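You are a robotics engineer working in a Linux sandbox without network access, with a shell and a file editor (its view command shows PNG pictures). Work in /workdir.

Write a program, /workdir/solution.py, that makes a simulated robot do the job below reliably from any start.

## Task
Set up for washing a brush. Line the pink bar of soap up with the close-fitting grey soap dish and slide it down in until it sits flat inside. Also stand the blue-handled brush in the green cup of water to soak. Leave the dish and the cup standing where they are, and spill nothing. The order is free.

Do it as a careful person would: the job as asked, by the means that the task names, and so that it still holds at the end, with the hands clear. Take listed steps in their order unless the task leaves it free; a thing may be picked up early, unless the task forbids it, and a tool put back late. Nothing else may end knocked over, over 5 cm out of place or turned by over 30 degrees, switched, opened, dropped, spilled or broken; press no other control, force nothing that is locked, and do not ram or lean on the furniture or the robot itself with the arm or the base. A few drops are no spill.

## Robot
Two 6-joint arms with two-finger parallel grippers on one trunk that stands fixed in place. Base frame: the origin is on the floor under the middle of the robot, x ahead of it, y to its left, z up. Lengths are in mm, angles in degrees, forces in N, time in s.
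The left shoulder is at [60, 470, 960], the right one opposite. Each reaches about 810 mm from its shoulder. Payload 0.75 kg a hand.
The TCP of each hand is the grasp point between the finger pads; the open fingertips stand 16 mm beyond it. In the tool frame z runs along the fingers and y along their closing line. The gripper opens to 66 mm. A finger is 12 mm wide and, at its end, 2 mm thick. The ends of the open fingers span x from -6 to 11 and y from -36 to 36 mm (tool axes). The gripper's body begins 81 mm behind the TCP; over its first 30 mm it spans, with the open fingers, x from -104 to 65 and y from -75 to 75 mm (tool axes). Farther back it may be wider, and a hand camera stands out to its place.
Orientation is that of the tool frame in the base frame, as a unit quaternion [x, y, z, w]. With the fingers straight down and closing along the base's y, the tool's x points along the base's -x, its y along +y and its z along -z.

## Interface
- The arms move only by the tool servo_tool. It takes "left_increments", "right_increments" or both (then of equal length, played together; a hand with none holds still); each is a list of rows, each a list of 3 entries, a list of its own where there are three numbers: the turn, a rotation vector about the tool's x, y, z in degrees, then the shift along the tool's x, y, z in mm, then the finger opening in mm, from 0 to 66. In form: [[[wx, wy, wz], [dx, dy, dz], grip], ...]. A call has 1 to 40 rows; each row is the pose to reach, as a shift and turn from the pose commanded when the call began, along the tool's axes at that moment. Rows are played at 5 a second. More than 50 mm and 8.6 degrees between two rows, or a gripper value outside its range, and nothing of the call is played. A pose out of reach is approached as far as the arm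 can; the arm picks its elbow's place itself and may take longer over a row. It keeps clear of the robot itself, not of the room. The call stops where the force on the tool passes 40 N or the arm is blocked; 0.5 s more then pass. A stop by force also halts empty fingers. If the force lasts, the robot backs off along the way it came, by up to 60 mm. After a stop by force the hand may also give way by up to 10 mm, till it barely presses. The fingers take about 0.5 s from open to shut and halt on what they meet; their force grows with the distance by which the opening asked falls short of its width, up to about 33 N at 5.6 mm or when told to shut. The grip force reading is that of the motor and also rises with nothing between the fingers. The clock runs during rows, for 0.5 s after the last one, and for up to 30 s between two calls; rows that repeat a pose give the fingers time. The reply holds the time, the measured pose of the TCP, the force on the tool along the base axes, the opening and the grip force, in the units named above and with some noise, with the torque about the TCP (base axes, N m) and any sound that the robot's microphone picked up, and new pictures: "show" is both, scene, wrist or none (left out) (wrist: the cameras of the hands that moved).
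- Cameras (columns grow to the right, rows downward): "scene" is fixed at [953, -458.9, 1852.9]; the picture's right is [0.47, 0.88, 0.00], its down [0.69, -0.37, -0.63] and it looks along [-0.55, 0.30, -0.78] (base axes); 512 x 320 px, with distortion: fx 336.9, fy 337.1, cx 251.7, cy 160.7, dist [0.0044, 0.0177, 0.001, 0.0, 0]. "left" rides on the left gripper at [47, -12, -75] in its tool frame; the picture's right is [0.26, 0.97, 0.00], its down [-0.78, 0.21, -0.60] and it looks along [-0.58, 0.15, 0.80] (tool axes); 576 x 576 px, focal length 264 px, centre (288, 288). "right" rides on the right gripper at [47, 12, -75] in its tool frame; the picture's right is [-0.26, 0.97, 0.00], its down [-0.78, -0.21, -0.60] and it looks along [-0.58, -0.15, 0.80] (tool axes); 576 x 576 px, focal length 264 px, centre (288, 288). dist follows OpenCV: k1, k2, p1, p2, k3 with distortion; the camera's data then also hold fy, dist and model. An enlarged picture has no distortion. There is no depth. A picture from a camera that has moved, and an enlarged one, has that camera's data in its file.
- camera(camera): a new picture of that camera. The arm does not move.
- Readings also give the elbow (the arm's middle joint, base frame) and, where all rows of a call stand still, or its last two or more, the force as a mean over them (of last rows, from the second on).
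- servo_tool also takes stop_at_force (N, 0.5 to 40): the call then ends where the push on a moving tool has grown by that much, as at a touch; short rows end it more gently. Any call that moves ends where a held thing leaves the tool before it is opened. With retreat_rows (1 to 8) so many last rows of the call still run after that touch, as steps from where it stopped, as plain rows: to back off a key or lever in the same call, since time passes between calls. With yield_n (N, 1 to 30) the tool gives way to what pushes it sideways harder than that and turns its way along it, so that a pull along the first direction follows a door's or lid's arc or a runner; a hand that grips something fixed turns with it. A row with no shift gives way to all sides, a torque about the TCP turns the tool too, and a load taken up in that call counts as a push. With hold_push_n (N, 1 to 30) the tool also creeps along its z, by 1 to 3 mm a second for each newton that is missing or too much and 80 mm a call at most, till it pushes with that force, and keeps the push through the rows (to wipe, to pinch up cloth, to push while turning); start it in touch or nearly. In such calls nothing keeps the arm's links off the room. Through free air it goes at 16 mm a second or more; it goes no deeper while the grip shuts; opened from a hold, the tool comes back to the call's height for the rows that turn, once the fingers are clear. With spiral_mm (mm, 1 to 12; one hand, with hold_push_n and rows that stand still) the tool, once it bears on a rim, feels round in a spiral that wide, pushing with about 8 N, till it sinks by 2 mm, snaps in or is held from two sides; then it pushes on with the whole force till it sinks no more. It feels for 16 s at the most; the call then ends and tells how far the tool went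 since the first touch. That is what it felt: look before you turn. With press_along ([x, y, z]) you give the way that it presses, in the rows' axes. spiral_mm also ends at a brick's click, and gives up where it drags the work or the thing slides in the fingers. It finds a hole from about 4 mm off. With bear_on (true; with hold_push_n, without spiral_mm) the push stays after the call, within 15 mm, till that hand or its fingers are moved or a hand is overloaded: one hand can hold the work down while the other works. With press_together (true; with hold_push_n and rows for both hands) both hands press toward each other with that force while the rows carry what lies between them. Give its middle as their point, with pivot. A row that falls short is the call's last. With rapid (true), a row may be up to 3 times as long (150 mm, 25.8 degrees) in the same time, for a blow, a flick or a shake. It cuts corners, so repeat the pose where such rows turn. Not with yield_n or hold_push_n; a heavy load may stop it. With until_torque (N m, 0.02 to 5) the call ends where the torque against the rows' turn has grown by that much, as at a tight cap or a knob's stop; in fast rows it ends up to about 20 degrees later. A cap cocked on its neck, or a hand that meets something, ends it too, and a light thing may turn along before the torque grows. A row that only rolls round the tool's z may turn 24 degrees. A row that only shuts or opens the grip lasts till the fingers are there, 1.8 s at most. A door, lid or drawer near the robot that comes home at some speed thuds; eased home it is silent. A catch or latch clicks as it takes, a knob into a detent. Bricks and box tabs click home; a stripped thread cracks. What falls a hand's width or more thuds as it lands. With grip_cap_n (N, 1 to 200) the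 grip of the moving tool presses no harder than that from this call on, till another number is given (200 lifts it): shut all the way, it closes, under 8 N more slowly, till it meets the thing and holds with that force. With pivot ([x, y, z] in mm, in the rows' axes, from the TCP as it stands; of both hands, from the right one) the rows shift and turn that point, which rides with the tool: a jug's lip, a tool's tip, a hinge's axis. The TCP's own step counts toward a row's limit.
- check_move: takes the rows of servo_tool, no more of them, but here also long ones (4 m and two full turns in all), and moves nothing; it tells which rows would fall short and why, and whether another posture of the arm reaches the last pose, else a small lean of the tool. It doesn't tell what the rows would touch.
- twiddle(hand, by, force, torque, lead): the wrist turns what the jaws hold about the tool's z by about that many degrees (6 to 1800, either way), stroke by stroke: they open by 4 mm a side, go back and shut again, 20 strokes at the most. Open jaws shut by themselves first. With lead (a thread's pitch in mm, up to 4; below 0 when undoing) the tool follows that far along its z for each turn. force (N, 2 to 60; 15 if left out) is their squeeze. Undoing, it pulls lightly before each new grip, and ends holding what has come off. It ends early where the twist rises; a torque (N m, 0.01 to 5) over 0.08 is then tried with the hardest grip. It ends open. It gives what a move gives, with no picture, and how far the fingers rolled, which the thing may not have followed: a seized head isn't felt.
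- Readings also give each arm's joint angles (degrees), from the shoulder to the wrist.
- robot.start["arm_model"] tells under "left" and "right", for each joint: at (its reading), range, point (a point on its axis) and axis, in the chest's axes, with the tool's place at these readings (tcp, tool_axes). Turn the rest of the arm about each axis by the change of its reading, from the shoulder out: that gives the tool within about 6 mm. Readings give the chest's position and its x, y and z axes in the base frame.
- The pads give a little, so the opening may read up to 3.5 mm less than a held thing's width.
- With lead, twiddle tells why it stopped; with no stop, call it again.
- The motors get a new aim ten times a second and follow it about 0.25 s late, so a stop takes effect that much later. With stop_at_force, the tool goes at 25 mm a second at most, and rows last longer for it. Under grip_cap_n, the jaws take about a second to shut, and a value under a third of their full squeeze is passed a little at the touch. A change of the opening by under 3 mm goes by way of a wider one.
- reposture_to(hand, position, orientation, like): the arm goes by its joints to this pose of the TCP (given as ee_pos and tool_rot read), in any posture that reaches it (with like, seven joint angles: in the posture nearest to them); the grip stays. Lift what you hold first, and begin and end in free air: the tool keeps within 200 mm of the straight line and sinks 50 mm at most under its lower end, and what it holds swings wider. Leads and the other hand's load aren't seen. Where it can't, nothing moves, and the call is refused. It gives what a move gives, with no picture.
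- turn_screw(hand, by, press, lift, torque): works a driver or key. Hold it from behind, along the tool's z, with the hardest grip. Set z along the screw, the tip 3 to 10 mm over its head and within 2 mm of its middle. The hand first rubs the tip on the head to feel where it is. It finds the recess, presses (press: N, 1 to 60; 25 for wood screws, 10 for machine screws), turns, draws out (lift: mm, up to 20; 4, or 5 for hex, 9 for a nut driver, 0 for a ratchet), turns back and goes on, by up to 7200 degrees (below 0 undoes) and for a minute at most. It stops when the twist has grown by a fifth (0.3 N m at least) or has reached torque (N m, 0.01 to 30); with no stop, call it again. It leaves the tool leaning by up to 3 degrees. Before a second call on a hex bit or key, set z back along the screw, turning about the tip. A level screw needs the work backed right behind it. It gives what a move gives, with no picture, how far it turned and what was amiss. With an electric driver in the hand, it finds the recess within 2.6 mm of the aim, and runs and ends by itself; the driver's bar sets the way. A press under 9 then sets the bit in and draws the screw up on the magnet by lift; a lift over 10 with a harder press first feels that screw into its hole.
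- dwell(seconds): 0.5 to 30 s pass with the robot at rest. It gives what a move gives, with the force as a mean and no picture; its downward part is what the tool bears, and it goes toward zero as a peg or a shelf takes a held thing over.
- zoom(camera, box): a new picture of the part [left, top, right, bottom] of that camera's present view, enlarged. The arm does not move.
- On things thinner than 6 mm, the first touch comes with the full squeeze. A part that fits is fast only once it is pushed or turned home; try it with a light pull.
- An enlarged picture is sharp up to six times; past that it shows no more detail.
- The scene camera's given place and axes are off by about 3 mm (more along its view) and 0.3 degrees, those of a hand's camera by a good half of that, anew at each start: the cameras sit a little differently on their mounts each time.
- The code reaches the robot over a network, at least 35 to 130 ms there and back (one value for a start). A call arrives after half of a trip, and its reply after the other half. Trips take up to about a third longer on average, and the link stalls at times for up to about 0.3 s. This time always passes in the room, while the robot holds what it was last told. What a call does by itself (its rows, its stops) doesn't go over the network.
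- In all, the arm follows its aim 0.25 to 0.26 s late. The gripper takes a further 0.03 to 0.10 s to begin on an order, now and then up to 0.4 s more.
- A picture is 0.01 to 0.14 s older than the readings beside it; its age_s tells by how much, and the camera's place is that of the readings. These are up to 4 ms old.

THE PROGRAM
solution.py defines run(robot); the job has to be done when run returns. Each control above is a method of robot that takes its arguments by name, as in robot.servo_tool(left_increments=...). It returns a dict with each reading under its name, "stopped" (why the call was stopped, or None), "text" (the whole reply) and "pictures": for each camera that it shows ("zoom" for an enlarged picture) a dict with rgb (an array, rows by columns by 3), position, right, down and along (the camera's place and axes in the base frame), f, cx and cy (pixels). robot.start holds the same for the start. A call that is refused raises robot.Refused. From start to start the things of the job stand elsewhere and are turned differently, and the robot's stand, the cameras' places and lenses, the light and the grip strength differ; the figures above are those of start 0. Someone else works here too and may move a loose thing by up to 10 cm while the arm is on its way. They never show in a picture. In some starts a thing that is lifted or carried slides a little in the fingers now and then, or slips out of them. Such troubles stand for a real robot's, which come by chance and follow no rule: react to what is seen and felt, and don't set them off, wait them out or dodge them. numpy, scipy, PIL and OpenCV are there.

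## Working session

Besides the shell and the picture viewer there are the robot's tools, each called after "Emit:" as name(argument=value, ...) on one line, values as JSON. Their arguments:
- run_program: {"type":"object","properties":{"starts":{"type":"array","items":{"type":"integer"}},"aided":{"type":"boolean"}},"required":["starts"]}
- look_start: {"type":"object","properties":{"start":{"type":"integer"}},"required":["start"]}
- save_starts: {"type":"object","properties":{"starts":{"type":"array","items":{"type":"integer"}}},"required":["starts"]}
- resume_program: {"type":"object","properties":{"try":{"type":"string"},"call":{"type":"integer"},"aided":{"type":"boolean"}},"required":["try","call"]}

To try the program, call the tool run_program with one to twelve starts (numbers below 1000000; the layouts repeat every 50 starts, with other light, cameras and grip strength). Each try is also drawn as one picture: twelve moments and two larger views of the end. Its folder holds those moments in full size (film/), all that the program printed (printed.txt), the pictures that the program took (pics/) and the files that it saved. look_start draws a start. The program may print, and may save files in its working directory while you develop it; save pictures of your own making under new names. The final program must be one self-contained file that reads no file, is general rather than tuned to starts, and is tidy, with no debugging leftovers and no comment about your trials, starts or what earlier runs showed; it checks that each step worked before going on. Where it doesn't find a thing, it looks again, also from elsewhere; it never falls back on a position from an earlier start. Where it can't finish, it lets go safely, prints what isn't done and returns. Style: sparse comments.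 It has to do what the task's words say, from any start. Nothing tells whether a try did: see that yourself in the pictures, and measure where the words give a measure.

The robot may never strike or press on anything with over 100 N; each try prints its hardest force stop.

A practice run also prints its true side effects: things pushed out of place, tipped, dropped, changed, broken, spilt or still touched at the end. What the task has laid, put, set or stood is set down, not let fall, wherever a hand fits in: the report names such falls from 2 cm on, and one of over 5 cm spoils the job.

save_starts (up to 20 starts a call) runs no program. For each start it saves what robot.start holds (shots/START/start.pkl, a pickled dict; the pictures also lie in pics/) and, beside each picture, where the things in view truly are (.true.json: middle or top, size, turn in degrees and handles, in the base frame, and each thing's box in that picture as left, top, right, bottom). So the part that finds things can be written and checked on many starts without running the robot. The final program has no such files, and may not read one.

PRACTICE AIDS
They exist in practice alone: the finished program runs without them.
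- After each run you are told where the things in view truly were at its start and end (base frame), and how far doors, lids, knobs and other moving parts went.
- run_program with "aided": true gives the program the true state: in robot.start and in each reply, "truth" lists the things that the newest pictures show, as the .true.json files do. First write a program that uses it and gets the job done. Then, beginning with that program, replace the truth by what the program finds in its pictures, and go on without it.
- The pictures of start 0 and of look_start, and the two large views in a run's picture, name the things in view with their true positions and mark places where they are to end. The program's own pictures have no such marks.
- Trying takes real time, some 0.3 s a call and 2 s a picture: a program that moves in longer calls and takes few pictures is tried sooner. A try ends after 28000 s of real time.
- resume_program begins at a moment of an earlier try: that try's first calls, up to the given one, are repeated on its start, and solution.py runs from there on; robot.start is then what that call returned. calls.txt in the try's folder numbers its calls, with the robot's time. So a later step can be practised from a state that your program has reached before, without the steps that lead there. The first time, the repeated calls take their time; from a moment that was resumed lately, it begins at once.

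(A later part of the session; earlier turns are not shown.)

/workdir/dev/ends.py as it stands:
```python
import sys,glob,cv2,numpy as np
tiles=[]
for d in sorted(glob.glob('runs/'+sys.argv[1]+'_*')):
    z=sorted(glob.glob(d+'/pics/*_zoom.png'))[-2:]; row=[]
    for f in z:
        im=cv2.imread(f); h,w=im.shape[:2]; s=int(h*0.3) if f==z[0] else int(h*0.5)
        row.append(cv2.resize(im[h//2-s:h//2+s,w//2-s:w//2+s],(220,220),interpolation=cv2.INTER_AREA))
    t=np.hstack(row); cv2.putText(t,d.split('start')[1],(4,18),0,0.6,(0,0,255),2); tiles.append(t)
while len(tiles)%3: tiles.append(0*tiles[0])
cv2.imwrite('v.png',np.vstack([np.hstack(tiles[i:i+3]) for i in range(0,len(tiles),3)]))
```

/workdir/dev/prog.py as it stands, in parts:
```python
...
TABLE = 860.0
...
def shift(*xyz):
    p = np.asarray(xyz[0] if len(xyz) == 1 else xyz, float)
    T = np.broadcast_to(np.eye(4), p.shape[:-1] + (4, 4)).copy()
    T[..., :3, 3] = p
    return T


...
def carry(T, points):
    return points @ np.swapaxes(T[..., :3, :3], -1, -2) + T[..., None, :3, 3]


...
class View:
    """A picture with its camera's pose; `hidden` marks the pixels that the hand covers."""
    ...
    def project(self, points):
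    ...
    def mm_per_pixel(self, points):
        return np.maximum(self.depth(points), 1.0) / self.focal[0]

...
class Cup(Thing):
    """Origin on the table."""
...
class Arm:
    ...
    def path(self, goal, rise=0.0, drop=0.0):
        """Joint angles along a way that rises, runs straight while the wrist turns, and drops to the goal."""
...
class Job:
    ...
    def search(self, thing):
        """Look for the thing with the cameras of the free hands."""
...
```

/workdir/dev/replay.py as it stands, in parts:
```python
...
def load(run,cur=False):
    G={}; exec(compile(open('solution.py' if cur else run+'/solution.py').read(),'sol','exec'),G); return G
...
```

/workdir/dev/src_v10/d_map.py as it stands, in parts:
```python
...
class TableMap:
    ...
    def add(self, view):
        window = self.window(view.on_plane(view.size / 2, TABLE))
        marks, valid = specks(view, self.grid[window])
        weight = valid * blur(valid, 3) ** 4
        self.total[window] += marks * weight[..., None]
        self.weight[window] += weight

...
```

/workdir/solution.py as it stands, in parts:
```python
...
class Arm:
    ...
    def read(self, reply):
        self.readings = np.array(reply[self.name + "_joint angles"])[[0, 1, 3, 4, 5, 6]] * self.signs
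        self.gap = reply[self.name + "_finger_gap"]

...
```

```bash
cd /workdir && cat dev/slips.py | head -40; cat dev/show.sh; python dev/slips.py 2>&1 | tail -30
```

```text
import glob,re,pickle,numpy as np
np.set_printoptions(precision=0,suppress=True)
for f in sorted(glob.glob('runs/0[2-5]*/dev.txt')):
    L=open(f).read().splitlines(); held=None
    for i,l in enumerate(L):
        m=re.search(r'#(\d+) PICKED (\w+)',l)
        if m: held=(int(m[1]),m[2])
        m=re.search(r'STOPPED (\d+) stopped in row (\d+) \((\w+) hand\): the held',l)
        if m and held and held[1]=='brush':
            n=int(m[1]); log=pickle.load(open(f.replace('dev.txt','log.pkl'),'rb')); r=log[n][2]
            nxt=next((re.search(r'at \[([^\]]*)\]',x)[1].split() for x in L[i:] if 'GRASP brush' in x),None)
            p=np.array(r[m[3]+'_ee_pos']); rows=len(log[n][1][m[3]+'_increments'])
            e=None if nxt is None else np.array(nxt,float)
            print(f.split('/')[1],'call +',n-held[0],'row',m[2],'/',rows,'hand',p,'lands',e,'dist',None if e is None else round(np.linalg.norm((e-p)[:2])))
#!/bin/sh
# show.sh RUN from to [grep -v pattern]
awk -v a=$2 -v b=$3 '{ if (match($0,/#[0-9]+/)) n=substr($0,RSTART+1,RLENGTH-1)+0; if (n>=a && n<=b) print }' runs/$1/dev.txt | grep -v "${4:-follow}" | sed 's/ lag .* q / q /; s/located //; s/  */ /g; s/ pitch -*0.0 roll -*0.0//' | cut -c1-150
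022_start37 call + 4 row 10 / 23 hand [ 472.  191. 1066.] lands [414.  96. 866.] dist 111
022_start37 call + 4 row 9 / 14 hand [ 450.  180. 1053.] lands [409. 116. 866.] dist 76
022_start41 call + 4 row 8 / 16 hand [371. 203. 971.] lands [354. 181. 866.] dist 29
028_start48 call + 4 row 8 / 13 hand [ 583.   89. 1046.] lands [590.  56. 866.] dist 34
040_start529 call + 4 row 10 / 23 hand [ 445.  138. 1023.] lands [402.  21. 866.] dist 125
041_start511 call + 47 row 9 / 9 hand [ 583. -356.  924.] lands None dist None
041_start511 call + 70 row 7 / 7 hand [ 585. -354.  930.] lands None dist None
043_start1017 call + 4 row 11 / 20 hand [ 476.  201. 1072.] lands [470. 102. 866.] dist 100
043_start1021 call + 4 row 10 / 24 hand [ 516.  160. 1021.] lands [505. 199. 866.] dist 41
044_start1027 call + 4 row 13 / 24 hand [ 459.  135. 1070.] lands [415. -43. 866.] dist 183
044_start1034 call + 4 row 8 / 18 hand [432. 220. 975.] lands [414. 241. 866.] dist 28
044_start1036 call + 4 row 23 / 23 hand [ 466.  220. 1066.] lands None dist None
045_start1045 call + 4 row 14 / 20 hand [ 436.  195. 1011.] lands [389. 204. 866.] dist 49
045_start1047 call + 4 row 11 / 19 hand [ 438.  241. 1011.] lands [417. 281. 866.] dist 45
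050_start1133 call + 3 row 8 / 24 hand [ 518.  243. 1026.] lands [524. 253. 866.] dist 12
055_start1121 call + 4 row 12 / 21 hand [ 472.  198. 1056.] lands [535. 231. 866.] dist 71
055_start1147 call + 4 row 7 / 22 hand [ 416.  262. 1055.] lands [423. 268. 866.] dist 9
```

```bash
cd /workdir && cat dev/wrap.py; grep -n "Setback\|Working" runs/055_start1111/dev.txt
```

```text
# ================= DEV ONLY
import pickle, time, traceback
np.set_printoptions(precision=1, suppress=True, linewidth=200, floatmode='fixed')
class Spy:
    def __init__(s, robot):
        s._r = robot; s.start = robot.start; s.Refused = robot.Refused; s.log = [('start', {}, s.pack(robot.start))]
    def pack(s, r):
        r = dict(r)
        r['pictures'] = {k: dict(p, rgb=cv2.imencode('.png', p['rgb'])[1]) for k, p in r.get('pictures', {}).items()}
        return r
    def __getattr__(s, name):
        def f(**k):
            try: r = getattr(s._r, name)(**k)
            except s.Refused as e:
                s.log.append((name, k, str(e))); raise
            if not type(s._r).__name__ == 'Fake': s.log.append((name, k, s.pack(r)))
            N[0] += 1
            if r.get('stopped'): print('   STOPPED', N[0], r['stopped'])
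            LAST.update({a: b for a, b in r.items() if a != 'pictures'})
            return r
        return f
N = [0]; LAST = {}; QUIET = [0]; HOOK = []
def pose_s(T):
    return f"{T[:3,3]} yaw {heading(T[:3,0]):.1f} pitch {np.degrees(np.arcsin(np.clip(-T[2,0],-1,1))):.1f} roll {np.degrees(np.arcsin(np.clip(T[2,1],-1,1))):.1f}"
def patch(cls, name, after):
    orig = getattr(cls, name)
    def f(s, *a, **k):
        t0 = time.time(); r = orig(s, *a, **k); after(s, r, time.time() - t0, *a, **k); return r
    setattr(cls, name, f)
_det = Thing.detect
def det(s, view):
    QUIET[0] += 1
    try: r = _det(s, view)
    finally: QUIET[0] -= 1
    if r: print(f'   #{N[0]} detect {s.name}', [(round(float(m), 2), T[:2, 3].round().tolist(), round(heading(T[:3, 0]))) for m, T in r])
    for h in HOOK: h('detect', s, [view], [T for m, T in r])
    return r
Thing.detect = det
def a_fit(s, r, dt, views, guess, *a, **k):
    if QUIET[0] or (len(a) > 1 and a[1] == 3) or (r[1] == 0 and len(a) and a[0][2] == 18): return
    print(f'   #{N[0]} fit {s.name} v{len(views)} sup {r[1]:.2f} vis {r[2]:.2f} {pose_s(r[0])} d {change_between(np.eye(4), inv(guess) @ r[0])}')
    for h in HOOK: h('fit', s, views, [r[0]])
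patch(Thing, 'fit', a_fit)
patch(Job, 'hand_view', lambda s, r, dt, arm: print(f'   #{N[0]} hand {arm.name} located {r[1]} off {arm.offsets} {arm.displacement} at {arm.pose[:3,3]} {dt:.1f}s'))
def a_follow(s, r, dt, path, *a, **k):
    print(f'   #{N[0]} t{LAST["clock"]} follow {s.name} miss {change_between(s.frames(path[-1])[2], s.pose)} lag {np.array2string(s.readings - s.aim, precision=2)} q {s.q} F {norm(LAST[s.name + "_wrist_force"]):.0f} gap {s.gap}')
patch(Arm, 'follow', a_follow)
patch(Arm, 'set_grip', lambda s, r, dt, g: print(f'   #{N[0]} grip {s.name} {g} gap {s.gap} force {LAST[s.name + "_finger_force"]}'))
patch(Job, 'choose_grasp', lambda s, r, dt, th: print(f'#{N[0]} GRASP {th.name} {r[0].name} tilt {np.degrees(np.arcsin(-r[1][2,0])):.0f} x {(r[1] @ [3,0,16,1])[0]:.0f} at {pose_s(th.pose)} {dt:.1f}s'))
patch(Job, 'choose_rest', lambda s, r, dt, *a, **k: print(f'#{N[0]} REST {pose_s(r[0])} cost {r[1]:.1f} {dt:.1f}s'))
patch(Job, 'pick', lambda s, r, dt, th: print(f'#{N[0]} PICKED {th.name} gap {r.gap}'))
patch(Job, 'look_at_load', lambda s, r, dt, arm: print(f'   #{N[0]} inhand {pose_s(turn("y",180) @ inv(arm.grasp))}'))
patch(Job, 'release', lambda s, r, dt, *a: print(f'#{N[0]} RELEASED'))
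patch(Job, 'find_in_holder', lambda s, r, dt, th, *v: r and print(f'#{N[0]} HOME? {th.name} {th.is_home()}', pose_s(inv(th.holder.pose) @ th.pose)))
patch(Soap, 'with_roll', lambda s, r, dt, v, T: print(f'   #{N[0]} stamp', 'none' if r is T else f'{np.degrees(np.arcsin(r[2,1])):.1f}', truth_s()))
def truth_s():
    t = [x for x in LAST.get('truth', []) if x['name'] == 'brush soap']
    return f"(true tilt {t[0]['tilt']} {t[0]['centre']})" if t else ''
patch(Job, 'tip_flat', lambda s, r, dt, *a: print(f'#{N[0]} TIPPED', truth_s()))
patch(Job, 'rake', lambda s, r, dt, *a: print(f'#{N[0]} RAKED', truth_s()))
_run = run
def run(robot):
    import io, contextlib
    spy = Spy(robot); t0 = time.process_time(); out = io.StringIO(); real = type(robot).__name__ != 'Fake'
    try:
        with contextlib.redirect_stdout(out):
            try: _run(spy)
            except Exception: print(traceback.format_exc())
    finally:
        text = out.getvalue()
        if real:
            pickle.dump(spy.log, open('log.pkl', 'wb')); open('dev.txt', 'w').write(text)
            print('\n'.join(l[:110] for l in text.splitlines() if l[:1] not in ' #W')[-500:])
            print('cpu', round(time.process_time() - t0), 'calls', N[0])
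        else: print(text)
22:Working on the soap.
23:Setback: it cannot be reached.
30:Working on the brush.
42:Setback: the brush is not where it was.
53:Working on the brush.
110:Working on the brush.
176:Working on the soap.
226:Working on the soap.
```

```bash
cd /workdir && cp -r src dev/src_v11 && ./build.sh final && cat src/b_view.py src/d_map.py && awk 'length>120' solution.py | wc -l && grep -n "open(\|pickle\|truth\|import " solution.py && python - <<'E'
import ast,re,collections
s=open('solution.py').read(); t=ast.parse(s)
names=collections.Counter(re.findall(r'[A-Za-z_]\w*',s))
defs=set()
for n in ast.walk(t):
    if isinstance(n,(ast.FunctionDef,ast.ClassDef)): defs.add(n.name)
    if isinstance(n,ast.Name) and isinstance(n.ctx,ast.Store): defs.add(n.id)
    if isinstance(n,ast.Attribute) and isinstance(n.ctx,ast.Store): defs.add(n.attr)
print([d for d in defs if names[d]<2])
E
```

```text
# ---------------------------------------------------------------- pictures

def blur(image, sigma):
    return cv2.GaussianBlur(image, (0, 0), sigma)


def sample(image, uv):
    uv = np.clip(uv, -10, 1e4).astype(np.float32)
    if uv.ndim == 2:
        return sample(image, uv[None])[0]
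    return cv2.remap(image, uv[..., 0], uv[..., 1], cv2.INTER_LINEAR, borderValue=0)


def morph(mask, operation, size):
    disc = cv2.getStructuringElement(cv2.MORPH_ELLIPSE, (size, size))
    return cv2.morphologyEx(mask.astype(np.uint8), operation, disc)


def peak_offset(before, at, after):
    return np.clip(0.5 * (before - after) / np.minimum(before - 2 * at + after, -1e-9), -1, 1)


class View:
    """A picture with its camera's pose; `hidden` marks the pixels that the hand covers."""

    def __init__(self, picture):
        self.rgb = picture["rgb"].astype(np.float32)
        self.pose = shift(picture["position"])
        axes = np.column_stack([picture["right"], picture["down"], picture["along"]])
        self.pose[:3, :3] = Rotation.from_matrix(axes).as_matrix()
        self.focal = np.array([picture["f"], picture.get("fy", picture["f"])])
        self.centre = np.array([picture["cx"], picture["cy"]]) - 0.5
        self.dist = picture.get("dist")
        self.size = np.array(self.rgb.shape[1::-1])
        self.hidden = np.zeros(self.rgb.shape[:2], np.uint8)

    def project(self, points):
        d = (points - self.pose[:3, 3]) @ self.pose[:3, :3]
        x, y = np.moveaxis(d[..., :2] / np.maximum(d[..., 2:], 1.0), -1, 0)
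        if self.dist is not None:
            k1, k2, p1, p2, k3 = self.dist
            r = np.minimum(x * x + y * y, 2)
            gain = 1 + r * (k1 + r * (k2 + r * k3))
            x, y = (x * gain + 2 * p1 * x * y + p2 * (r + 2 * x * x),
                    y * gain + 2 * p2 * x * y + p1 * (r + 2 * y * y))
        return np.stack([x, y], -1) * self.focal + self.centre

    def on_plane(self, uv, z):
        n = (np.asarray(uv, float) - self.centre) / self.focal
        if self.dist is not None:
            n = cv2.undistortPoints(n.reshape(-1, 1, 2), np.eye(3), np.array(self.dist, float)).reshape(n.shape)
        d = np.concatenate([n, np.ones_like(n[..., :1])], -1) @ self.pose[:3, :3].T
        return self.pose[:3, 3] + d * (z - self.pose[2, 3]) / np.minimum(d[..., 2:], -1e-3)

    def depth(self, points):
        return (points - self.pose[:3, 3]) @ self.pose[:3, 2]

    def mm_per_pixel(self, points):
        return np.maximum(self.depth(points), 1.0) / self.focal[0]

    def shows(self, uv):
        inside = ((uv > 2) & (uv < self.size - 3)).all(-1)
        return inside & (sample(self.hidden, uv) == 0)

    def fill(self, points):
        mask = np.zeros_like(self.hidden)
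        hull = cv2.convexHull(np.clip(self.project(points), -3000, 3000).round().astype(np.int32))
        return cv2.fillConvexPoly(mask, hull, 1)

    def hide(self, points):
        self.hidden |= morph(self.fill(points), cv2.MORPH_DILATE, 7)

    @cached_property
    def tone(self):
        """Red, green and blue as shares of the white table's."""
        pixels = self.rgb.reshape(-1, 3)[::7]
        level = pixels.min(1)
        white = np.median(pixels[level >= 0.8 * np.percentile(level, 97)], 0)
        return cv2.split((blur(self.rgb, 0.8) + 2) / (white + 2))

    def tone_at(self, uv):
        return [sample(channel, uv) for channel in self.tone]

    @cached_property
    def table(self):
        """The pixels within the table's outline."""
        bright = morph(np.minimum.reduce(self.tone) > 0.7, cv2.MORPH_OPEN, 5)
        count, labels, stats, _ = cv2.connectedComponentsWithStats(bright)
        mask = np.zeros_like(bright)
        if count > 1:
            areas = np.r_[0, stats[1:, cv2.CC_STAT_AREA]]
            points = cv2.findNonZero((areas > 0.1 * areas.max())[labels].astype(np.uint8))
            cv2.fillConvexPoly(mask, cv2.convexHull(points), 1)
        return mask


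# ---------------------------------------------------------------- the table as a map

def specks(view, grid):
    """The fine marks on the bare table as seen from straight above, and where they are valid."""
    solid = morph(np.minimum.reduce(view.tone) < 0.55, cv2.MORPH_OPEN, 5)
    solid |= morph(Soap.colour(*view.tone), cv2.MORPH_OPEN, 21)
    solid = morph(solid, cv2.MORPH_CLOSE, 15) | view.hidden | (1 - view.table)
    uv = view.project(grid)
    du, dv = np.gradient(uv, axis=0), np.gradient(uv, axis=1)
    area = np.abs(du[..., 0] * dv[..., 1] - du[..., 1] * dv[..., 0])
    sharp = area > 0.4 * np.maximum(norm(du, axis=-1), norm(dv, axis=-1))
    valid = (sharp & (sample(1 - morph(solid, cv2.MORPH_DILATE, 9), uv) > 0)).astype(np.float32)
    image = sample(np.log(blur(view.rgb, 0.6) + 8), uv) * valid[..., None]
    fine, wide = (blur(image, sigma) / (blur(valid, sigma)[..., None] + 1e-4) for sigma in (1, 5))
    marks = (fine - wide) * valid[..., None]
    return np.tanh((2 * marks - marks.mean(2, keepdims=True)) / 0.06), valid


class TableMap:
    """The table's marks at 1 mm a pixel."""
    CORNER, SIZE, WINDOW = np.array([130, -720]), np.array([800, 1440]), 560
    LEEWAY = np.array([4, 4, 4, 10, 10, 8.0])

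    def __init__(self):
        cells = np.moveaxis(np.indices(self.SIZE), 0, -1) + self.CORNER
        self.grid = np.dstack([cells, np.full(self.SIZE, TABLE)])
        self.total = np.zeros(self.grid.shape, np.float32)
        self.weight = np.zeros(self.SIZE, np.float32)

    def window(self, middle):
        i, j = np.clip(middle[:2] - self.CORNER - self.WINDOW / 2, 0, self.SIZE - self.WINDOW).astype(int)
        return np.s_[i:i + self.WINDOW, j:j + self.WINDOW]

    def add(self, view):
        window = self.window(view.on_plane(view.size / 2, TABLE))
        marks, valid = specks(view, self.grid[window])
        weight = valid * blur(valid, 3) ** 4
        self.total[window] += marks * weight[..., None]
        self.weight[window] += weight

    def room(self, points):
        """How far the points lie inside the bare part of the table."""
        depth = cv2.distanceTransform(morph(self.weight > 0, cv2.MORPH_CLOSE, 11), cv2.DIST_L2, 3)
        return sample(depth, (points[..., :2] - self.CORNER)[..., ::-1])

    def matches(self, view, window, search, half, least):
        """Pixels of the view, the map's points that look like them, and the likeness."""
        grid = self.grid[window]
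        marks, valid = specks(view, grid)
        valid = morph(valid, cv2.MORPH_ERODE, 7)
        corners = cv2.cornerMinEigenVal(marks.mean(2) + (marks[..., 0] - marks[..., 2]) / 2, 9, 3) * valid
        peaks = np.argwhere((corners == cv2.dilate(corners, np.ones((17, 17)))) & (corners > 2e-3))
        pad, side = search + half, 2 * half + 1
        border = (pad, pad), (pad, pad), (0, 0)
        marks = np.pad(marks * valid[..., None], border)
        known = np.pad(self.total[window] / (self.weight[window][..., None] + 1e-6), border)
        energy = cv2.boxFilter((known * known).sum(2), -1, (side, side), normalize=False)[half:, half:]
        found = []
        for i, j in peaks[np.argsort(-corners[tuple(peaks.T)])][:120]:
            patch = marks[i + search:i + search + side, j + search:j + search + side]
            score = cv2.matchTemplate(known[i:i + 2 * pad + 1, j:j + 2 * pad + 1], patch, cv2.TM_CCORR)
            score /= np.sqrt((energy[i:i + 2 * search + 1, j:j + 2 * search + 1] + 2) * (patch * patch).sum())
            u, v = np.unravel_index(score.argmax(), score.shape)
            if score[u, v] > least and min(u, v) > 0 and max(u, v) < 2 * search:
                moved = [u + peak_offset(*score[u - 1:u + 2, v]), v + peak_offset(*score[u, v - 1:v + 2])]
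                found.append([*view.project(grid[i, j]), *(grid[i, j, :2] + moved - search), score[u, v]])
        found = np.reshape(found, (-1, 5))
        return found[:, :2], found[:, 2:4], found[:, 4]

    def locate(self, view, tool, mount):
        """The tool's true pose from the picture of its camera, or None if the picture doesn't tell."""
        ahead = view.on_plane(view.size * [0.5, 0.3], TABLE) - view.pose[:3, 3]
        window = self.window(view.pose[:3, 3] + ahead * min(1, 250 / norm(ahead[:2])))

        def misses(x):
            view.pose = nudge(tool, x) @ mount
            return (view.on_plane(pixels, TABLE)[:, :2] - points).ravel() * 2

        pixels, points, likeness = self.matches(view, window, 50, 20, 0.3)
        if len(pixels) < 4:
            return None
        r = misses(np.zeros(6)).reshape(-1, 2) / 3
        J = np.stack([misses(step).reshape(-1, 2) / 3 - r for step in np.eye(6)], -1) * self.LEEWAY
        trios = np.random.default_rng(0).integers(len(r), size=(1500, 3))
        A, b = J[trios].reshape(-1, 6, 6), r[trios].reshape(-1, 6, 1)
        At = np.swapaxes(A, 1, 2)
        y = -np.linalg.solve(At @ A + np.eye(6), At @ b)[..., 0]
        left = norm(r + np.einsum("nij,kj->kni", J, y), axis=-1)
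        best = (np.exp(-(left / 2.3) ** 2) @ likeness - 0.05 * (y * y).sum(1)).argmax()
        pixels, points = pixels[left[best] < 3.3], points[left[best] < 3.3]
        x = robust_fit(misses, self.LEEWAY, y[best] * self.LEEWAY, scale=4)[0]
        for search, half in ((6, 12), (3, 9)):
            view.pose = nudge(tool, x) @ mount
            pixels, points, _ = self.matches(view, window, search, half, 0.55)
            if len(pixels) < 6:
                return None
            x, doubt = robust_fit(misses, self.LEEWAY, x)
        agreeing = (norm(misses(x).reshape(-1, 2), axis=1) < 2).sum()
        return nudge(tool, x) if agreeing >= 8 and doubt[3:].max() < 2 else None


0
7:from functools import cached_property
8:from itertools import product
10:import cv2
11:import numpy as np
12:from scipy.spatial.transform import Rotation
[]
```

Emit:
run_program(starts=[2012,2013,2014,2015,2016,2017,2018,2019,2020,2021,2022,2023])

```text
start 2012: the program ran to its end; ended at 142 s after 122 calls; force stops 0; side effects: none; picture: runs/056_start2012/film.png
truly, at the start (base frame, mm): brush soap middle [458.0, -185.0, 875.0], turned -164.0 degrees; soap dish top [500.0, -70.0, 870.0], turned 0.0 degrees; blue flat brush middle [501.0, 59.0, 866.0], turned 147.0 degrees; mixing cup middle [542.0, 326.0, 910.0], turned -148.0 degrees; blue flat brush bristles middle [412.0, 115.0, 864.0], turned to 0.4 degrees (shut 0.0, open 55.0); soap dish middle [500.0, -70.0, 872.0], turned 0.0 degrees
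truly, at the end (base frame, mm): brush soap middle [500.0, -70.0, 884.0], turned 177.0 degrees; soap dish top [500.0, -70.0, 870.0], turned 0.0 degrees; blue flat brush middle [563.0, 301.0, 973.0], turned 129.0 degrees; mixing cup middle [542.0, 326.0, 910.0], turned -148.0 degrees; wide flat brush middle [620.0, -498.0, 866.0], turned 83.0 degrees
truly, parts that move: blue flat brush bristles turns from 0 (shut) to 55 (open) degrees: 0.4 at the start, -35 to 0.4 on the way, 0.4 at the end; wide flat brush bristles turns from 0 (shut) to 55 (open) degrees: 0.6 at the start, 0.6 to 0.6 on the way, 0.6 at the end
Working on the soap.
Setback: the soap is not where it was.
Working on the soap.
Working on the brush.
Done: the soap lies in the dish and the brush stands in the cup.

start 2013: the program ran to its end; ended at 156 s after 127 calls; force stops 0; side effects: none; picture: runs/056_start2013/film.png
truly, at the start (base frame, mm): brush soap middle [502.0, -192.0, 875.0], turned -74.0 degrees; soap dish top [538.0, -3.0, 870.0], turned 81.0 degrees; blue flat brush middle [343.0, 200.0, 866.0], turned -101.0 degrees; mixing cup middle [439.0, 368.0, 910.0], turned -159.0 degrees; blue flat brush bristles middle [323.0, 97.0, 864.0], turned to 0.4 degrees (shut 0.0, open 55.0); soap dish middle [538.0, -3.0, 872.0], turned 81.0 degrees
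truly, at the end (base frame, mm): brush soap middle [539.0, -5.0, 884.0], turned -99.0 degrees; soap dish top [538.0, -3.0, 870.0], turned 81.0 degrees; blue flat brush middle [441.0, 335.0, 973.0], turned 91.0 degrees; mixing cup middle [439.0, 368.0, 910.0], turned -159.0 degrees; wide flat brush middle [620.0, -498.0, 866.0], turned 83.0 degrees
truly, parts that move: blue flat brush bristles turns from 0 (shut) to 55 (open) degrees: 0.4 at the start, -2 to 0.4 on the way, 0.4 at the end; wide flat brush bristles turns from 0 (shut) to 55 (open) degrees: 0.6 at the start, 0.6 to 0.6 on the way, 0.6 at the end; mist bottle button slides from 0 (shut) to 6 (open) mm: -0 at the start, -0 to -0 on the way, -0 at the end
Working on the soap.
Working on the brush.
Setback: the brush is not where it was.
Working on the brush.
Done: the soap lies in the dish and the brush stands in the cup.

start 2014: the program ran to its end; ended at 111 s after 97 calls; force stops 0; side effects: none; picture: runs/056_start2014/film.png
truly, at the start (base frame, mm): brush soap middle [427.0, -245.0, 875.0], turned -170.0 degrees; soap dish top [414.0, -33.0, 870.0], turned 61.0 degrees; blue flat brush middle [232.0, -13.0, 866.0], turned 92.0 degrees; mixing cup middle [389.0, 153.0, 910.0], turned -3.0 degrees; blue flat brush bristles middle [227.0, 92.0, 864.0], turned to 0.4 degrees (shut 0.0, open 55.0); soap dish middle [414.0, -33.0, 872.0], turned 61.0 degrees
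truly, at the end (base frame, mm): brush soap middle [415.0, -32.0, 884.0], turned -118.0 degrees; soap dish top [414.0, -33.0, 870.0], turned 61.0 degrees; blue flat brush middle [370.0, 126.0, 973.0], turned 59.0 degrees; mixing cup middle [389.0, 153.0, 910.0], turned -3.0 degrees; wide flat brush middle [520.0, -548.0, 866.0], turned 83.0 degrees; wide flat brush bristles middle [533.0, -434.0, 866.0], turned to 0.6 degrees (shut 0.0, open 55.0); cobalt blue paint tube middle [609.0, -559.0, 871.0], turned -72.0 degrees
truly, parts that move: blue flat brush bristles turns from 0 (shut) to 55 (open) degrees: 0.4 at the start, -8.4 to 0.4 on the way, 0.4 at the end; wide flat brush bristles turns from 0 (shut) to 55 (open) degrees: 0.6 at the start, 0.6 to 0.6 on the way, 0.6 at the end; mist bottle button slides from 0 (shut) to 6 (open) mm: -0 at the start, -0 to -0 on the way, -0 at the end
Working on the soap.
Working on the brush.
Done: the soap lies in the dish and the brush stands in the cup.

start 2015: the program ran to its end; ended at 125 s after 100 calls; force stops 0; side effects: none; picture: runs/056_start2015/film.png
truly, at the start (base frame, mm): brush soap middle [522.0, -328.0, 875.0], turned -91.0 degrees; soap dish top [472.0, -32.0, 870.0], turned -68.0 degrees; blue flat brush middle [490.0, 126.0, 866.0], turned -144.0 degrees; mixing cup middle [478.0, 394.0, 910.0], turned 148.0 degrees; blue flat brush bristles middle [405.0, 64.0, 864.0], turned to 0.4 degrees (shut 0.0, open 55.0); soap dish middle [472.0, -32.0, 872.0], turned -68.0 degrees
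truly, at the end (base frame, mm): brush soap middle [473.0, -33.0, 884.0], turned -70.0 degrees; soap dish top [472.0, -32.0, 870.0], turned -68.0 degrees; blue flat brush middle [476.0, 361.0, 973.0], turned 83.0 degrees; mixing cup middle [478.0, 394.0, 910.0], turned 148.0 degrees
truly, parts that move: blue flat brush bristles turns from 0 (shut) to 55 (open) degrees: 0.4 at the start, 0 to 0.4 on the way, 0.3 at the end; wide flat brush bristles turns from 0 (shut) to 55 (open) degrees: 0.6 at the start, 0.6 to 0.6 on the way, 0.6 at the end; mist bottle button slides from 0 (shut) to 6 (open) mm: -0 at the start, -0 to -0 on the way, -0 at the end
Working on the soap.
Working on the brush.
Done: the soap lies in the dish and the brush stands in the cup.

start 2016: the program ran to its end; ended at 155 s after 121 calls; force stops 0; side effects: none; picture: runs/056_start2016/film.png
truly, at the start (base frame, mm): brush soap middle [524.0, -331.0, 875.0], turned 87.0 degrees; soap dish top [478.0, -85.0, 870.0], turned -103.0 degrees; blue flat brush middle [386.0, 197.0, 866.0], turned -95.0 degrees; mixing cup middle [585.0, 309.0, 910.0], turned 28.0 degrees; blue flat brush bristles middle [377.0, 93.0, 864.0], turned to 0.4 degrees (shut 0.0, open 55.0); soap dish middle [478.0, -85.0, 872.0], turned -103.0 degrees
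truly, at the end (base frame, mm): brush soap middle [480.0, -85.0, 884.0], turned -102.0 degrees; soap dish top [478.0, -85.0, 870.0], turned -103.0 degrees; blue flat brush middle [604.0, 282.0, 972.0], turned 126.0 degrees; mixing cup middle [585.0, 309.0, 910.0], turned 28.0 degrees
truly, parts that move: blue flat brush bristles turns from 0 (shut) to 55 (open) degrees: 0.4 at the start, 0 to 0.4 on the way, 0.3 at the end; wide flat brush bristles turns from 0 (shut) to 55 (open) degrees: 0.6 at the start, 0.6 to 0.6 on the way, 0.6 at the end; mist bottle button slides from 0 (shut) to 6 (open) mm: -0 at the start, -0 to -0 on the way, -0 at the end
Working on the soap.
Setback: the soap is not where it was.
Working on the soap.
Working on the brush.
Done: the soap lies in the dish and the brush stands in the cup.

start 2017: the program ran to its end; ended at 116 s after 100 calls; force stops 0; side effects: none; picture: runs/056_start2017/film.png
truly, at the start (base frame, mm): brush soap middle [462.0, -353.0, 875.0], turned 111.0 degrees; soap dish top [518.0, -175.0, 870.0], turned -160.0 degrees; blue flat brush middle [375.0, 85.0, 866.0], turned 124.0 degrees; mixing cup middle [544.0, 318.0, 910.0], turned 16.0 degrees; blue flat brush bristles middle [315.0, 171.0, 864.0], turned to 0.4 degrees (shut 0.0, open 55.0); soap dish middle [518.0, -175.0, 872.0], turned -160.0 degrees
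truly, at the end (base frame, mm): brush soap middle [518.0, -174.0, 884.0], turned 21.0 degrees; soap dish top [518.0, -175.0, 870.0], turned -160.0 degrees; blue flat brush middle [574.0, 331.0, 972.0], turned -155.0 degrees; mixing cup middle [544.0, 318.0, 910.0], turned 16.0 degrees; wide flat brush middle [620.0, -498.0, 866.0], turned 83.0 degrees
truly, parts that move: blue flat brush bristles turns from 0 (shut) to 55 (open) degrees: 0.4 at the start, 0 to 0.4 on the way, 0.4 at the end; wide flat brush bristles turns from 0 (shut) to 55 (open) degrees: 0.6 at the start, 0.6 to 0.6 on the way, 0.6 at the end
Working on the soap.
Working on the brush.
Done: the soap lies in the dish and the brush stands in the cup.

start 2018: the program ran to its end; ended at 123 s after 109 calls; force stops 0; side effects: none; picture: runs/056_start2018/film.png
truly, at the start (base frame, mm): brush soap middle [426.0, -217.0, 875.0], turned -122.0 degrees; soap dish top [568.0, -50.0, 870.0], turned 86.0 degrees; blue flat brush middle [470.0, 115.0, 866.0], turned 137.0 degrees; mixing cup middle [506.0, 309.0, 910.0], turned 12.0 degrees; blue flat brush bristles middle [392.0, 186.0, 864.0], turned to 0.4 degrees (shut 0.0, open 55.0); soap dish middle [568.0, -50.0, 872.0], turned 86.0 degrees
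truly, at the end (base frame, mm): brush soap middle [570.0, -52.0, 884.0], turned -95.0 degrees; soap dish top [568.0, -50.0, 870.0], turned 86.0 degrees; blue flat brush middle [527.0, 283.0, 973.0], turned 127.0 degrees; mixing cup middle [506.0, 309.0, 910.0], turned 12.0 degrees
truly, parts that move: blue flat brush bristles turns from 0 (shut) to 55 (open) degrees: 0.4 at the start, 0 to 0.4 on the way, 0.3 at the end; wide flat brush bristles turns from 0 (shut) to 55 (open) degrees: 0.6 at the start, 0.6 to 0.6 on the way, 0.6 at the end
Working on the soap.
Working on the brush.
Done: the soap lies in the dish and the brush stands in the cup.

start 2019: the program ran to its end; ended at 132 s after 106 calls; force stops 0; side effects: none; picture: runs/056_start2019/film.png
truly, at the start (base frame, mm): brush soap middle [472.0, -228.0, 875.0], turned -104.0 degrees; soap dish top [484.0, -30.0, 870.0], turned -148.0 degrees; blue flat brush middle [336.0, 232.0, 866.0], turned -86.0 degrees; mixing cup middle [483.0, 249.0, 910.0], turned -90.0 degrees; blue flat brush bristles middle [343.0, 127.0, 864.0], turned to 0.4 degrees (shut 0.0, open 55.0); soap dish middle [484.0, -30.0, 872.0], turned -148.0 degrees
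truly, at the end (base frame, mm): brush soap middle [483.0, -31.0, 884.0], turned -148.0 degrees; soap dish top [484.0, -30.0, 870.0], turned -148.0 degrees; blue flat brush middle [484.0, 216.0, 972.0], turned 92.0 degrees; mixing cup middle [483.0, 249.0, 910.0], turned -90.0 degrees; wide flat brush middle [620.0, -498.0, 866.0], turned 83.0 degrees
truly, parts that move: blue flat brush bristles turns from 0 (shut) to 55 (open) degrees: 0.4 at the start, -11.7 to 0.4 on the way, 0.4 at the end; wide flat brush bristles turns from 0 (shut) to 55 (open) degrees: 0.6 at the start, 0.6 to 0.6 on the way, 0.6 at the end
Working on the soap.
Working on the brush.
Done: the soap lies in the dish and the brush stands in the cup.

start 2020: the program ran to its end; ended at 172 s after 130 calls; force stops 0; side effects: none; picture: runs/056_start2020/film.png
truly, at the start (base frame, mm): brush soap middle [552.0, -392.0, 875.0], turned -19.0 degrees; soap dish top [533.0, -176.0, 870.0], turned -64.0 degrees; blue flat brush middle [456.0, 120.0, 866.0], turned -118.0 degrees; mixing cup middle [589.0, 363.0, 910.0], turned 60.0 degrees; blue flat brush bristles middle [407.0, 27.0, 864.0], turned to 0.4 degrees (shut 0.0, open 55.0); soap dish middle [533.0, -176.0, 872.0], turned -64.0 degrees
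truly, at the end (base frame, mm): brush soap middle [534.0, -176.0, 884.0], turned -63.0 degrees; soap dish top [533.0, -176.0, 870.0], turned -64.0 degrees; blue flat brush middle [605.0, 334.0, 973.0], turned 122.0 degrees; mixing cup middle [589.0, 363.0, 910.0], turned 60.0 degrees
truly, parts that move: blue flat brush bristles turns from 0 (shut) to 55 (open) degrees: 0.4 at the start, -12.8 to 0.4 on the way, 0.3 at the end; wide flat brush bristles turns from 0 (shut) to 55 (open) degrees: 0.6 at the start, 0.6 to 0.6 on the way, 0.6 at the end; mist bottle button slides from 0 (shut) to 6 (open) mm: -0 at the start, -0 to -0 on the way, -0 at the end
Working on the soap.
Working on the brush.
Setback: it slipped out.
Working on the brush.
Done: the soap lies in the dish and the brush stands in the cup.

start 2021: the program ran to its end; ended at 149 s after 109 calls; force stops 0; side effects: none; picture: runs/056_start2021/film.png
truly, at the start (base frame, mm): brush soap middle [517.0, -227.0, 875.0], turned 74.0 degrees; soap dish top [537.0, -46.0, 870.0], turned 150.0 degrees; blue flat brush middle [471.0, 179.0, 866.0], turned -93.0 degrees; mixing cup middle [576.0, 109.0, 910.0], turned 43.0 degrees; blue flat brush bristles middle [465.0, 74.0, 864.0], turned to 0.4 degrees (shut 0.0, open 55.0); soap dish middle [537.0, -46.0, 872.0], turned 150.0 degrees
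truly, at the end (base frame, mm): brush soap middle [538.0, -41.0, 884.0], turned -35.0 degrees; soap dish top [537.0, -46.0, 870.0], turned 150.0 degrees; blue flat brush middle [591.0, 79.0, 972.0], turned 116.0 degrees; mixing cup middle [576.0, 109.0, 910.0], turned 43.0 degrees
truly, parts that move: blue flat brush bristles turns from 0 (shut) to 55 (open) degrees: 0.4 at the start, 0 to 0.4 on the way, 0.3 at the end; wide flat brush bristles turns from 0 (shut) to 55 (open) degrees: 0.6 at the start, 0.6 to 0.6 on the way, 0.6 at the end
Working on the soap.
Working on the brush.
Done: the soap lies in the dish and the brush stands in the cup.

start 2022: the program ran to its end; ended at 172 s after 133 calls; force stops 0; side effects: none; picture: runs/056_start2022/film.png
truly, at the start (base frame, mm): brush soap middle [544.0, -193.0, 875.0], turned -88.0 degrees; soap dish top [513.0, -77.0, 870.0], turned -14.0 degrees; blue flat brush middle [389.0, -59.0, 866.0], turned 85.0 degrees; mixing cup middle [403.0, 189.0, 910.0], turned -118.0 degrees; blue flat brush bristles middle [398.0, 45.0, 864.0], turned to 0.4 degrees (shut 0.0, open 55.0); soap dish middle [513.0, -77.0, 872.0], turned -14.0 degrees
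truly, at the end (base frame, mm): brush soap middle [512.0, -77.0, 884.0], turned 163.0 degrees; soap dish top [513.0, -77.0, 870.0], turned -14.0 degrees; blue flat brush middle [402.0, 150.0, 972.0], turned 86.0 degrees; mixing cup middle [404.0, 183.0, 910.0], turned -121.0 degrees; wide flat brush middle [620.0, -498.0, 866.0], turned 83.0 degrees
truly, parts that move: blue flat brush bristles turns from 0 (shut) to 55 (open) degrees: 0.4 at the start, -18.8 to 0.4 on the way, 0.4 at the end; wide flat brush bristles turns from 0 (shut) to 55 (open) degrees: 0.6 at the start, 0.6 to 0.6 on the way, 0.6 at the end; mist bottle button slides from 0 (shut) to 6 (open) mm: -0 at the start, -0 to -0 on the way, -0 at the end
Working on the soap.
Setback: the soap is not where it was.
Working on the soap.
Working on the brush.
Done: the soap lies in the dish and the brush stands in the cup.

start 2023: the program ran to its end; ended at 190 s after 145 calls; force stops 0; side effects: none; picture: runs/056_start2023/film.png
truly, at the start (base frame, mm): brush soap middle [615.0, -394.0, 875.0], turned -46.0 degrees; soap dish top [504.0, 21.0, 870.0], turned -25.0 degrees; blue flat brush middle [484.0, 148.0, 866.0], turned 170.0 degrees; mixing cup middle [613.0, 383.0, 910.0], turned 146.0 degrees; blue flat brush bristles middle [381.0, 167.0, 864.0], turned to 0.4 degrees (shut 0.0, open 55.0); soap dish middle [504.0, 21.0, 872.0], turned -25.0 degrees
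truly, at the end (base frame, mm): brush soap middle [505.0, 21.0, 884.0], turned -26.0 degrees; soap dish top [504.0, 21.0, 870.0], turned -25.0 degrees; blue flat brush middle [629.0, 354.0, 972.0], turned 118.0 degrees; mixing cup middle [613.0, 383.0, 910.0], turned 146.0 degrees
truly, parts that move: blue flat brush bristles turns from 0 (shut) to 55 (open) degrees: 0.4 at the start, -7.4 to 0.5 on the way, 0.5 at the end; wide flat brush bristles turns from 0 (shut) to 55 (open) degrees: 0.6 at the start, 0.6 to 0.6 on the way, 0.6 at the end; mist bottle button slides from 0 (shut) to 6 (open) mm: -0 at the start, -0 to -0 on the way, -0 at the end
Working on the soap.
Working on the soap.
Working on the brush.
Done: the soap lies in the dish and the brush stands in the cup.
```

```bash
cd /workdir && python dev/ends.py 056; cat runs/056_start2022/calls.txt | cut -c1-140 | sed -n 60,140p; ls runs/056_start2022 runs/056_start2022/pics | head -80
```

```text
60 72.0 s servo_tool
61 73.5 s servo_tool
62 73.6 s camera
63 74.5 s zoom
64 76.6 s servo_tool
65 76.7 s camera
66 77.4 s zoom
67 80.4 s servo_tool
68 82.0 s servo_tool
69 83.8 s servo_tool
70 86.5 s servo_tool
71 86.6 s camera
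72 87.7 s zoom
73 91.4 s servo_tool
74 95.0 s servo_tool
75 95.8 s reposture_to
76 98.0 s servo_tool
77 98.1 s zoom
78 98.3 s zoom
79 98.7 s zoom
80 98.9 s zoom
81 99.0 s zoom
82 103.6 s servo_tool
83 107.0 s servo_tool
84 110.2 s servo_tool
85 110.3 s camera
86 111.2 s zoom
87 114.1 s servo_tool
88 115.9 s servo_tool
89 117.4 s servo_tool
90 117.5 s camera
91 118.2 s zoom
92 120.3 s servo_tool
93 121.9 s servo_tool
94 123.5 s servo_tool
95 123.6 s camera
96 124.5 s zoom
97 126.8 s servo_tool
98 126.8 s camera
99 127.5 s zoom
100 129.4 s servo_tool
101 131.9 s servo_tool
102 132.0 s camera
103 132.6 s zoom
104 132.8 s zoom
105 137.9 s servo_tool
106 140.1 s servo_tool
107 140.2 s camera
108 140.5 s zoom
109 143.4 s servo_tool
110 144.8 s servo_tool
111 146.2 s servo_tool
112 146.3 s camera
113 146.6 s zoom
114 148.9 s servo_tool
115 149.0 s camera
116 149.6 s zoom
117 151.7 s servo_tool
118 151.8 s camera
119 152.3 s zoom
120 154.6 s servo_tool
121 156.0 s servo_tool
122 157.8 s servo_tool
123 160.9 s servo_tool
124 161.0 s camera
125 161.6 s zoom
126 165.2 s servo_tool
127 168.4 s servo_tool
128 169.3 s reposture_to
129 171.5 s servo_tool
130 171.6 s zoom
131 171.8 s zoom
132 172.0 s zoom
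133 172.2 s zoom
runs/056_start2022:
calls.txt
film
film.png
pics
printed.txt
solution.py

runs/056_start2022/pics:
000_left.json
000_left.png
000_right.json
000_right.png
000_scene.json
000_scene.png
003_zoom.json
003_zoom.png
004_zoom.json
004_zoom.png
005_zoom.json
005_zoom.png
006_zoom.json
006_zoom.png
007_zoom.json
007_zoom.png
008_zoom.json
008_zoom.png
009_left.json
009_left.png
011_right.json
011_right.png
012_zoom.json
012_zoom.png
013_zoom.json
013_zoom.png
014_zoom.json
014_zoom.png
015_zoom.json
015_zoom.png
016_zoom.json
016_zoom.png
017_zoom.json
017_zoom.png
020_right.json
020_right.png
021_zoom.json
021_zoom.png
023_right.json
023_right.png
024_zoom.json
024_zoom.png
029_right.json
029_right.png
030_zoom.json
030_zoom.png
034_zoom.json
034_zoom.png
035_zoom.json
035_zoom.png
036_zoom.json
036_zoom.png
037_zoom.json
037_zoom.png
038_zoom.json
038_zoom.png
039_zoom.json
039_zoom.png
040_zoom.json
040_zoom.png
043_right.json
043_right.png
044_zoom.json
044_zoom.png
046_right.json
046_right.png
047_zoom.json
047_zoom.png
052_right.json
052_right.png
053_zoom.json
```

View /workdir/v.png

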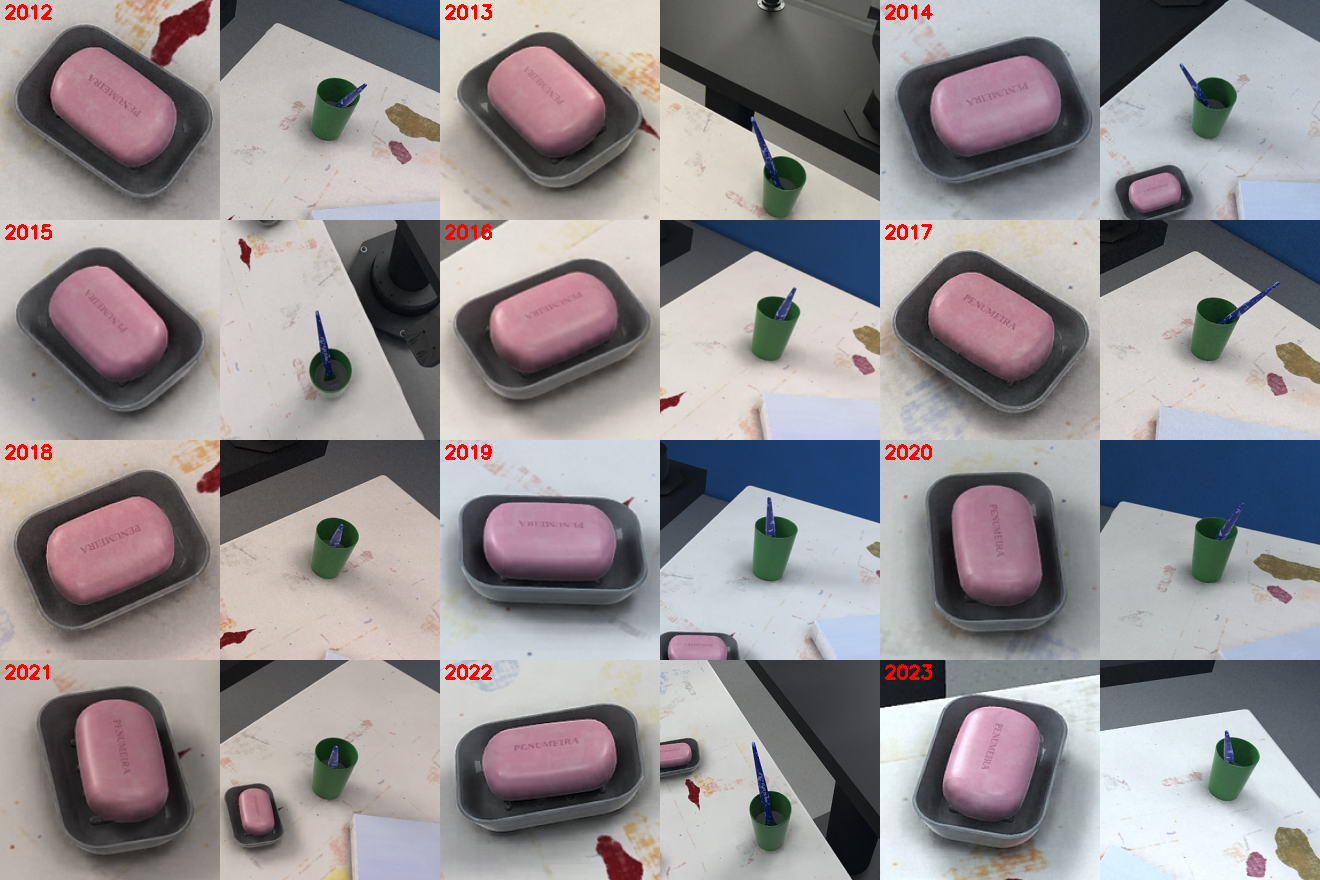

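View /workdir/runs/056_start2022/film.png

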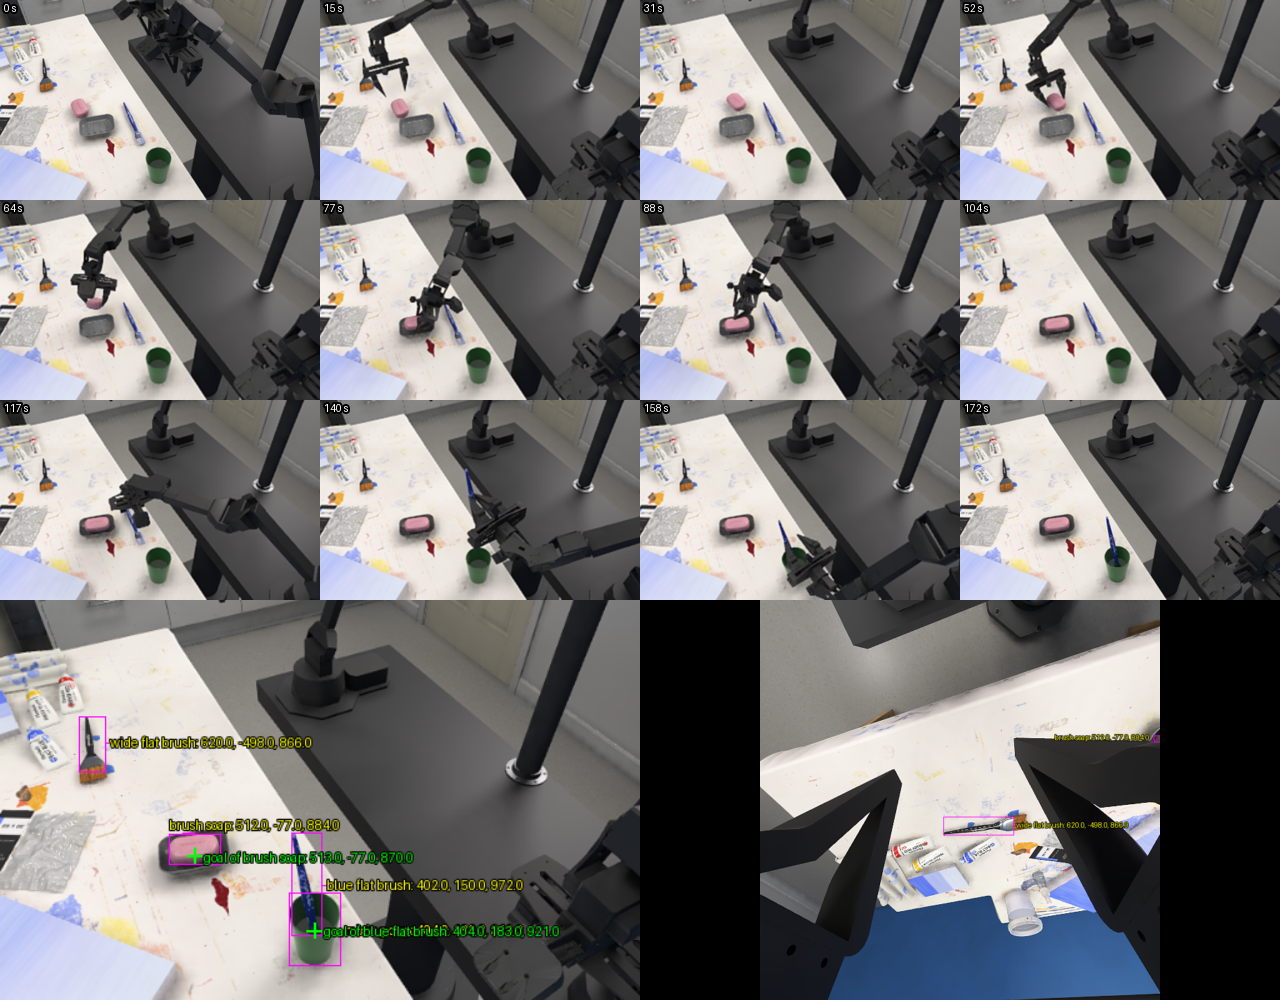

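```bash
cd /workdir && cat > dev/cupseq.py <<'E'
import sys,glob,json,re; sys.path.insert(0,'dev')
from prog import *
run=sys.argv[1]; cx,cy=map(float,sys.argv[2:4]); a,b=map(int,sys.argv[4:6])
tiles=[]
for f in sorted(glob.glob(f'runs/{run}/pics/*_zoom.png')):
    n=int(re.search(r'(\d+)_zoom',f)[1])
    if not a<=n<=b: continue
    j=json.load(open(f[:-4]+'.json')); im=cv2.imread(f)
    if n==a: print(j)
    j['rgb']=im[...,::-1]
    for k in ('position','right','down','along'): j[k]=np.array(j[k])
    v=View(j); c=Cup(); P=shift(cx,cy,TABLE)
    uv=v.project(np.array([cx,cy,TABLE+130.])); s=1/v.mm_per_pixel(np.array([cx,cy,TABLE+130.]))
    M=np.array([[1.3/s,0,160-uv[0]*1.3/s],[0,1.3/s,220-uv[1]*1.3/s]])
    t=cv2.warpAffine(im,M,(320,400),flags=cv2.INTER_CUBIC)
    for p in v.project(carry(P,c.points))[::2]:
        q=M@np.r_[p,1]; cv2.circle(t,(int(q[0]),int(q[1])),1,(0,0,255),-1)
    cv2.putText(t,str(n),(5,20),0,0.7,(0,0,255),2); tiles.append(t)
while len(tiles)%4: tiles.append(0*tiles[0])
cv2.imwrite('v.png',np.vstack([np.hstack(tiles[i:i+4]) for i in range(0,len(tiles),4)]))
E
cat runs/056_start2022/pics/104_zoom.json; python dev/cupseq.py 056_start2022 403 189 104 131
```

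```text
cat: runs/056_start2022/pics/104_zoom.json: No such file or directory
```

```bash
cd /workdir && ls runs/056_start2022/pics | tail -50 | grep png; ls -la v.png
```

```text
101_left.png
102_zoom.png
107_left.png
108_zoom.png
112_left.png
114_zoom.png
116_left.png
117_zoom.png
121_left.png
122_zoom.png
123_zoom.png
127_left.png
128_zoom.png
132_left.png
133_zoom.png
136_left.png
137_zoom.png
139_left.png
140_zoom.png
146_left.png
147_zoom.png
153_zoom.png
154_zoom.png
155_zoom.png
156_zoom.png
-rw-r--r-- 1 agent agent 719587 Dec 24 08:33 v.png
```

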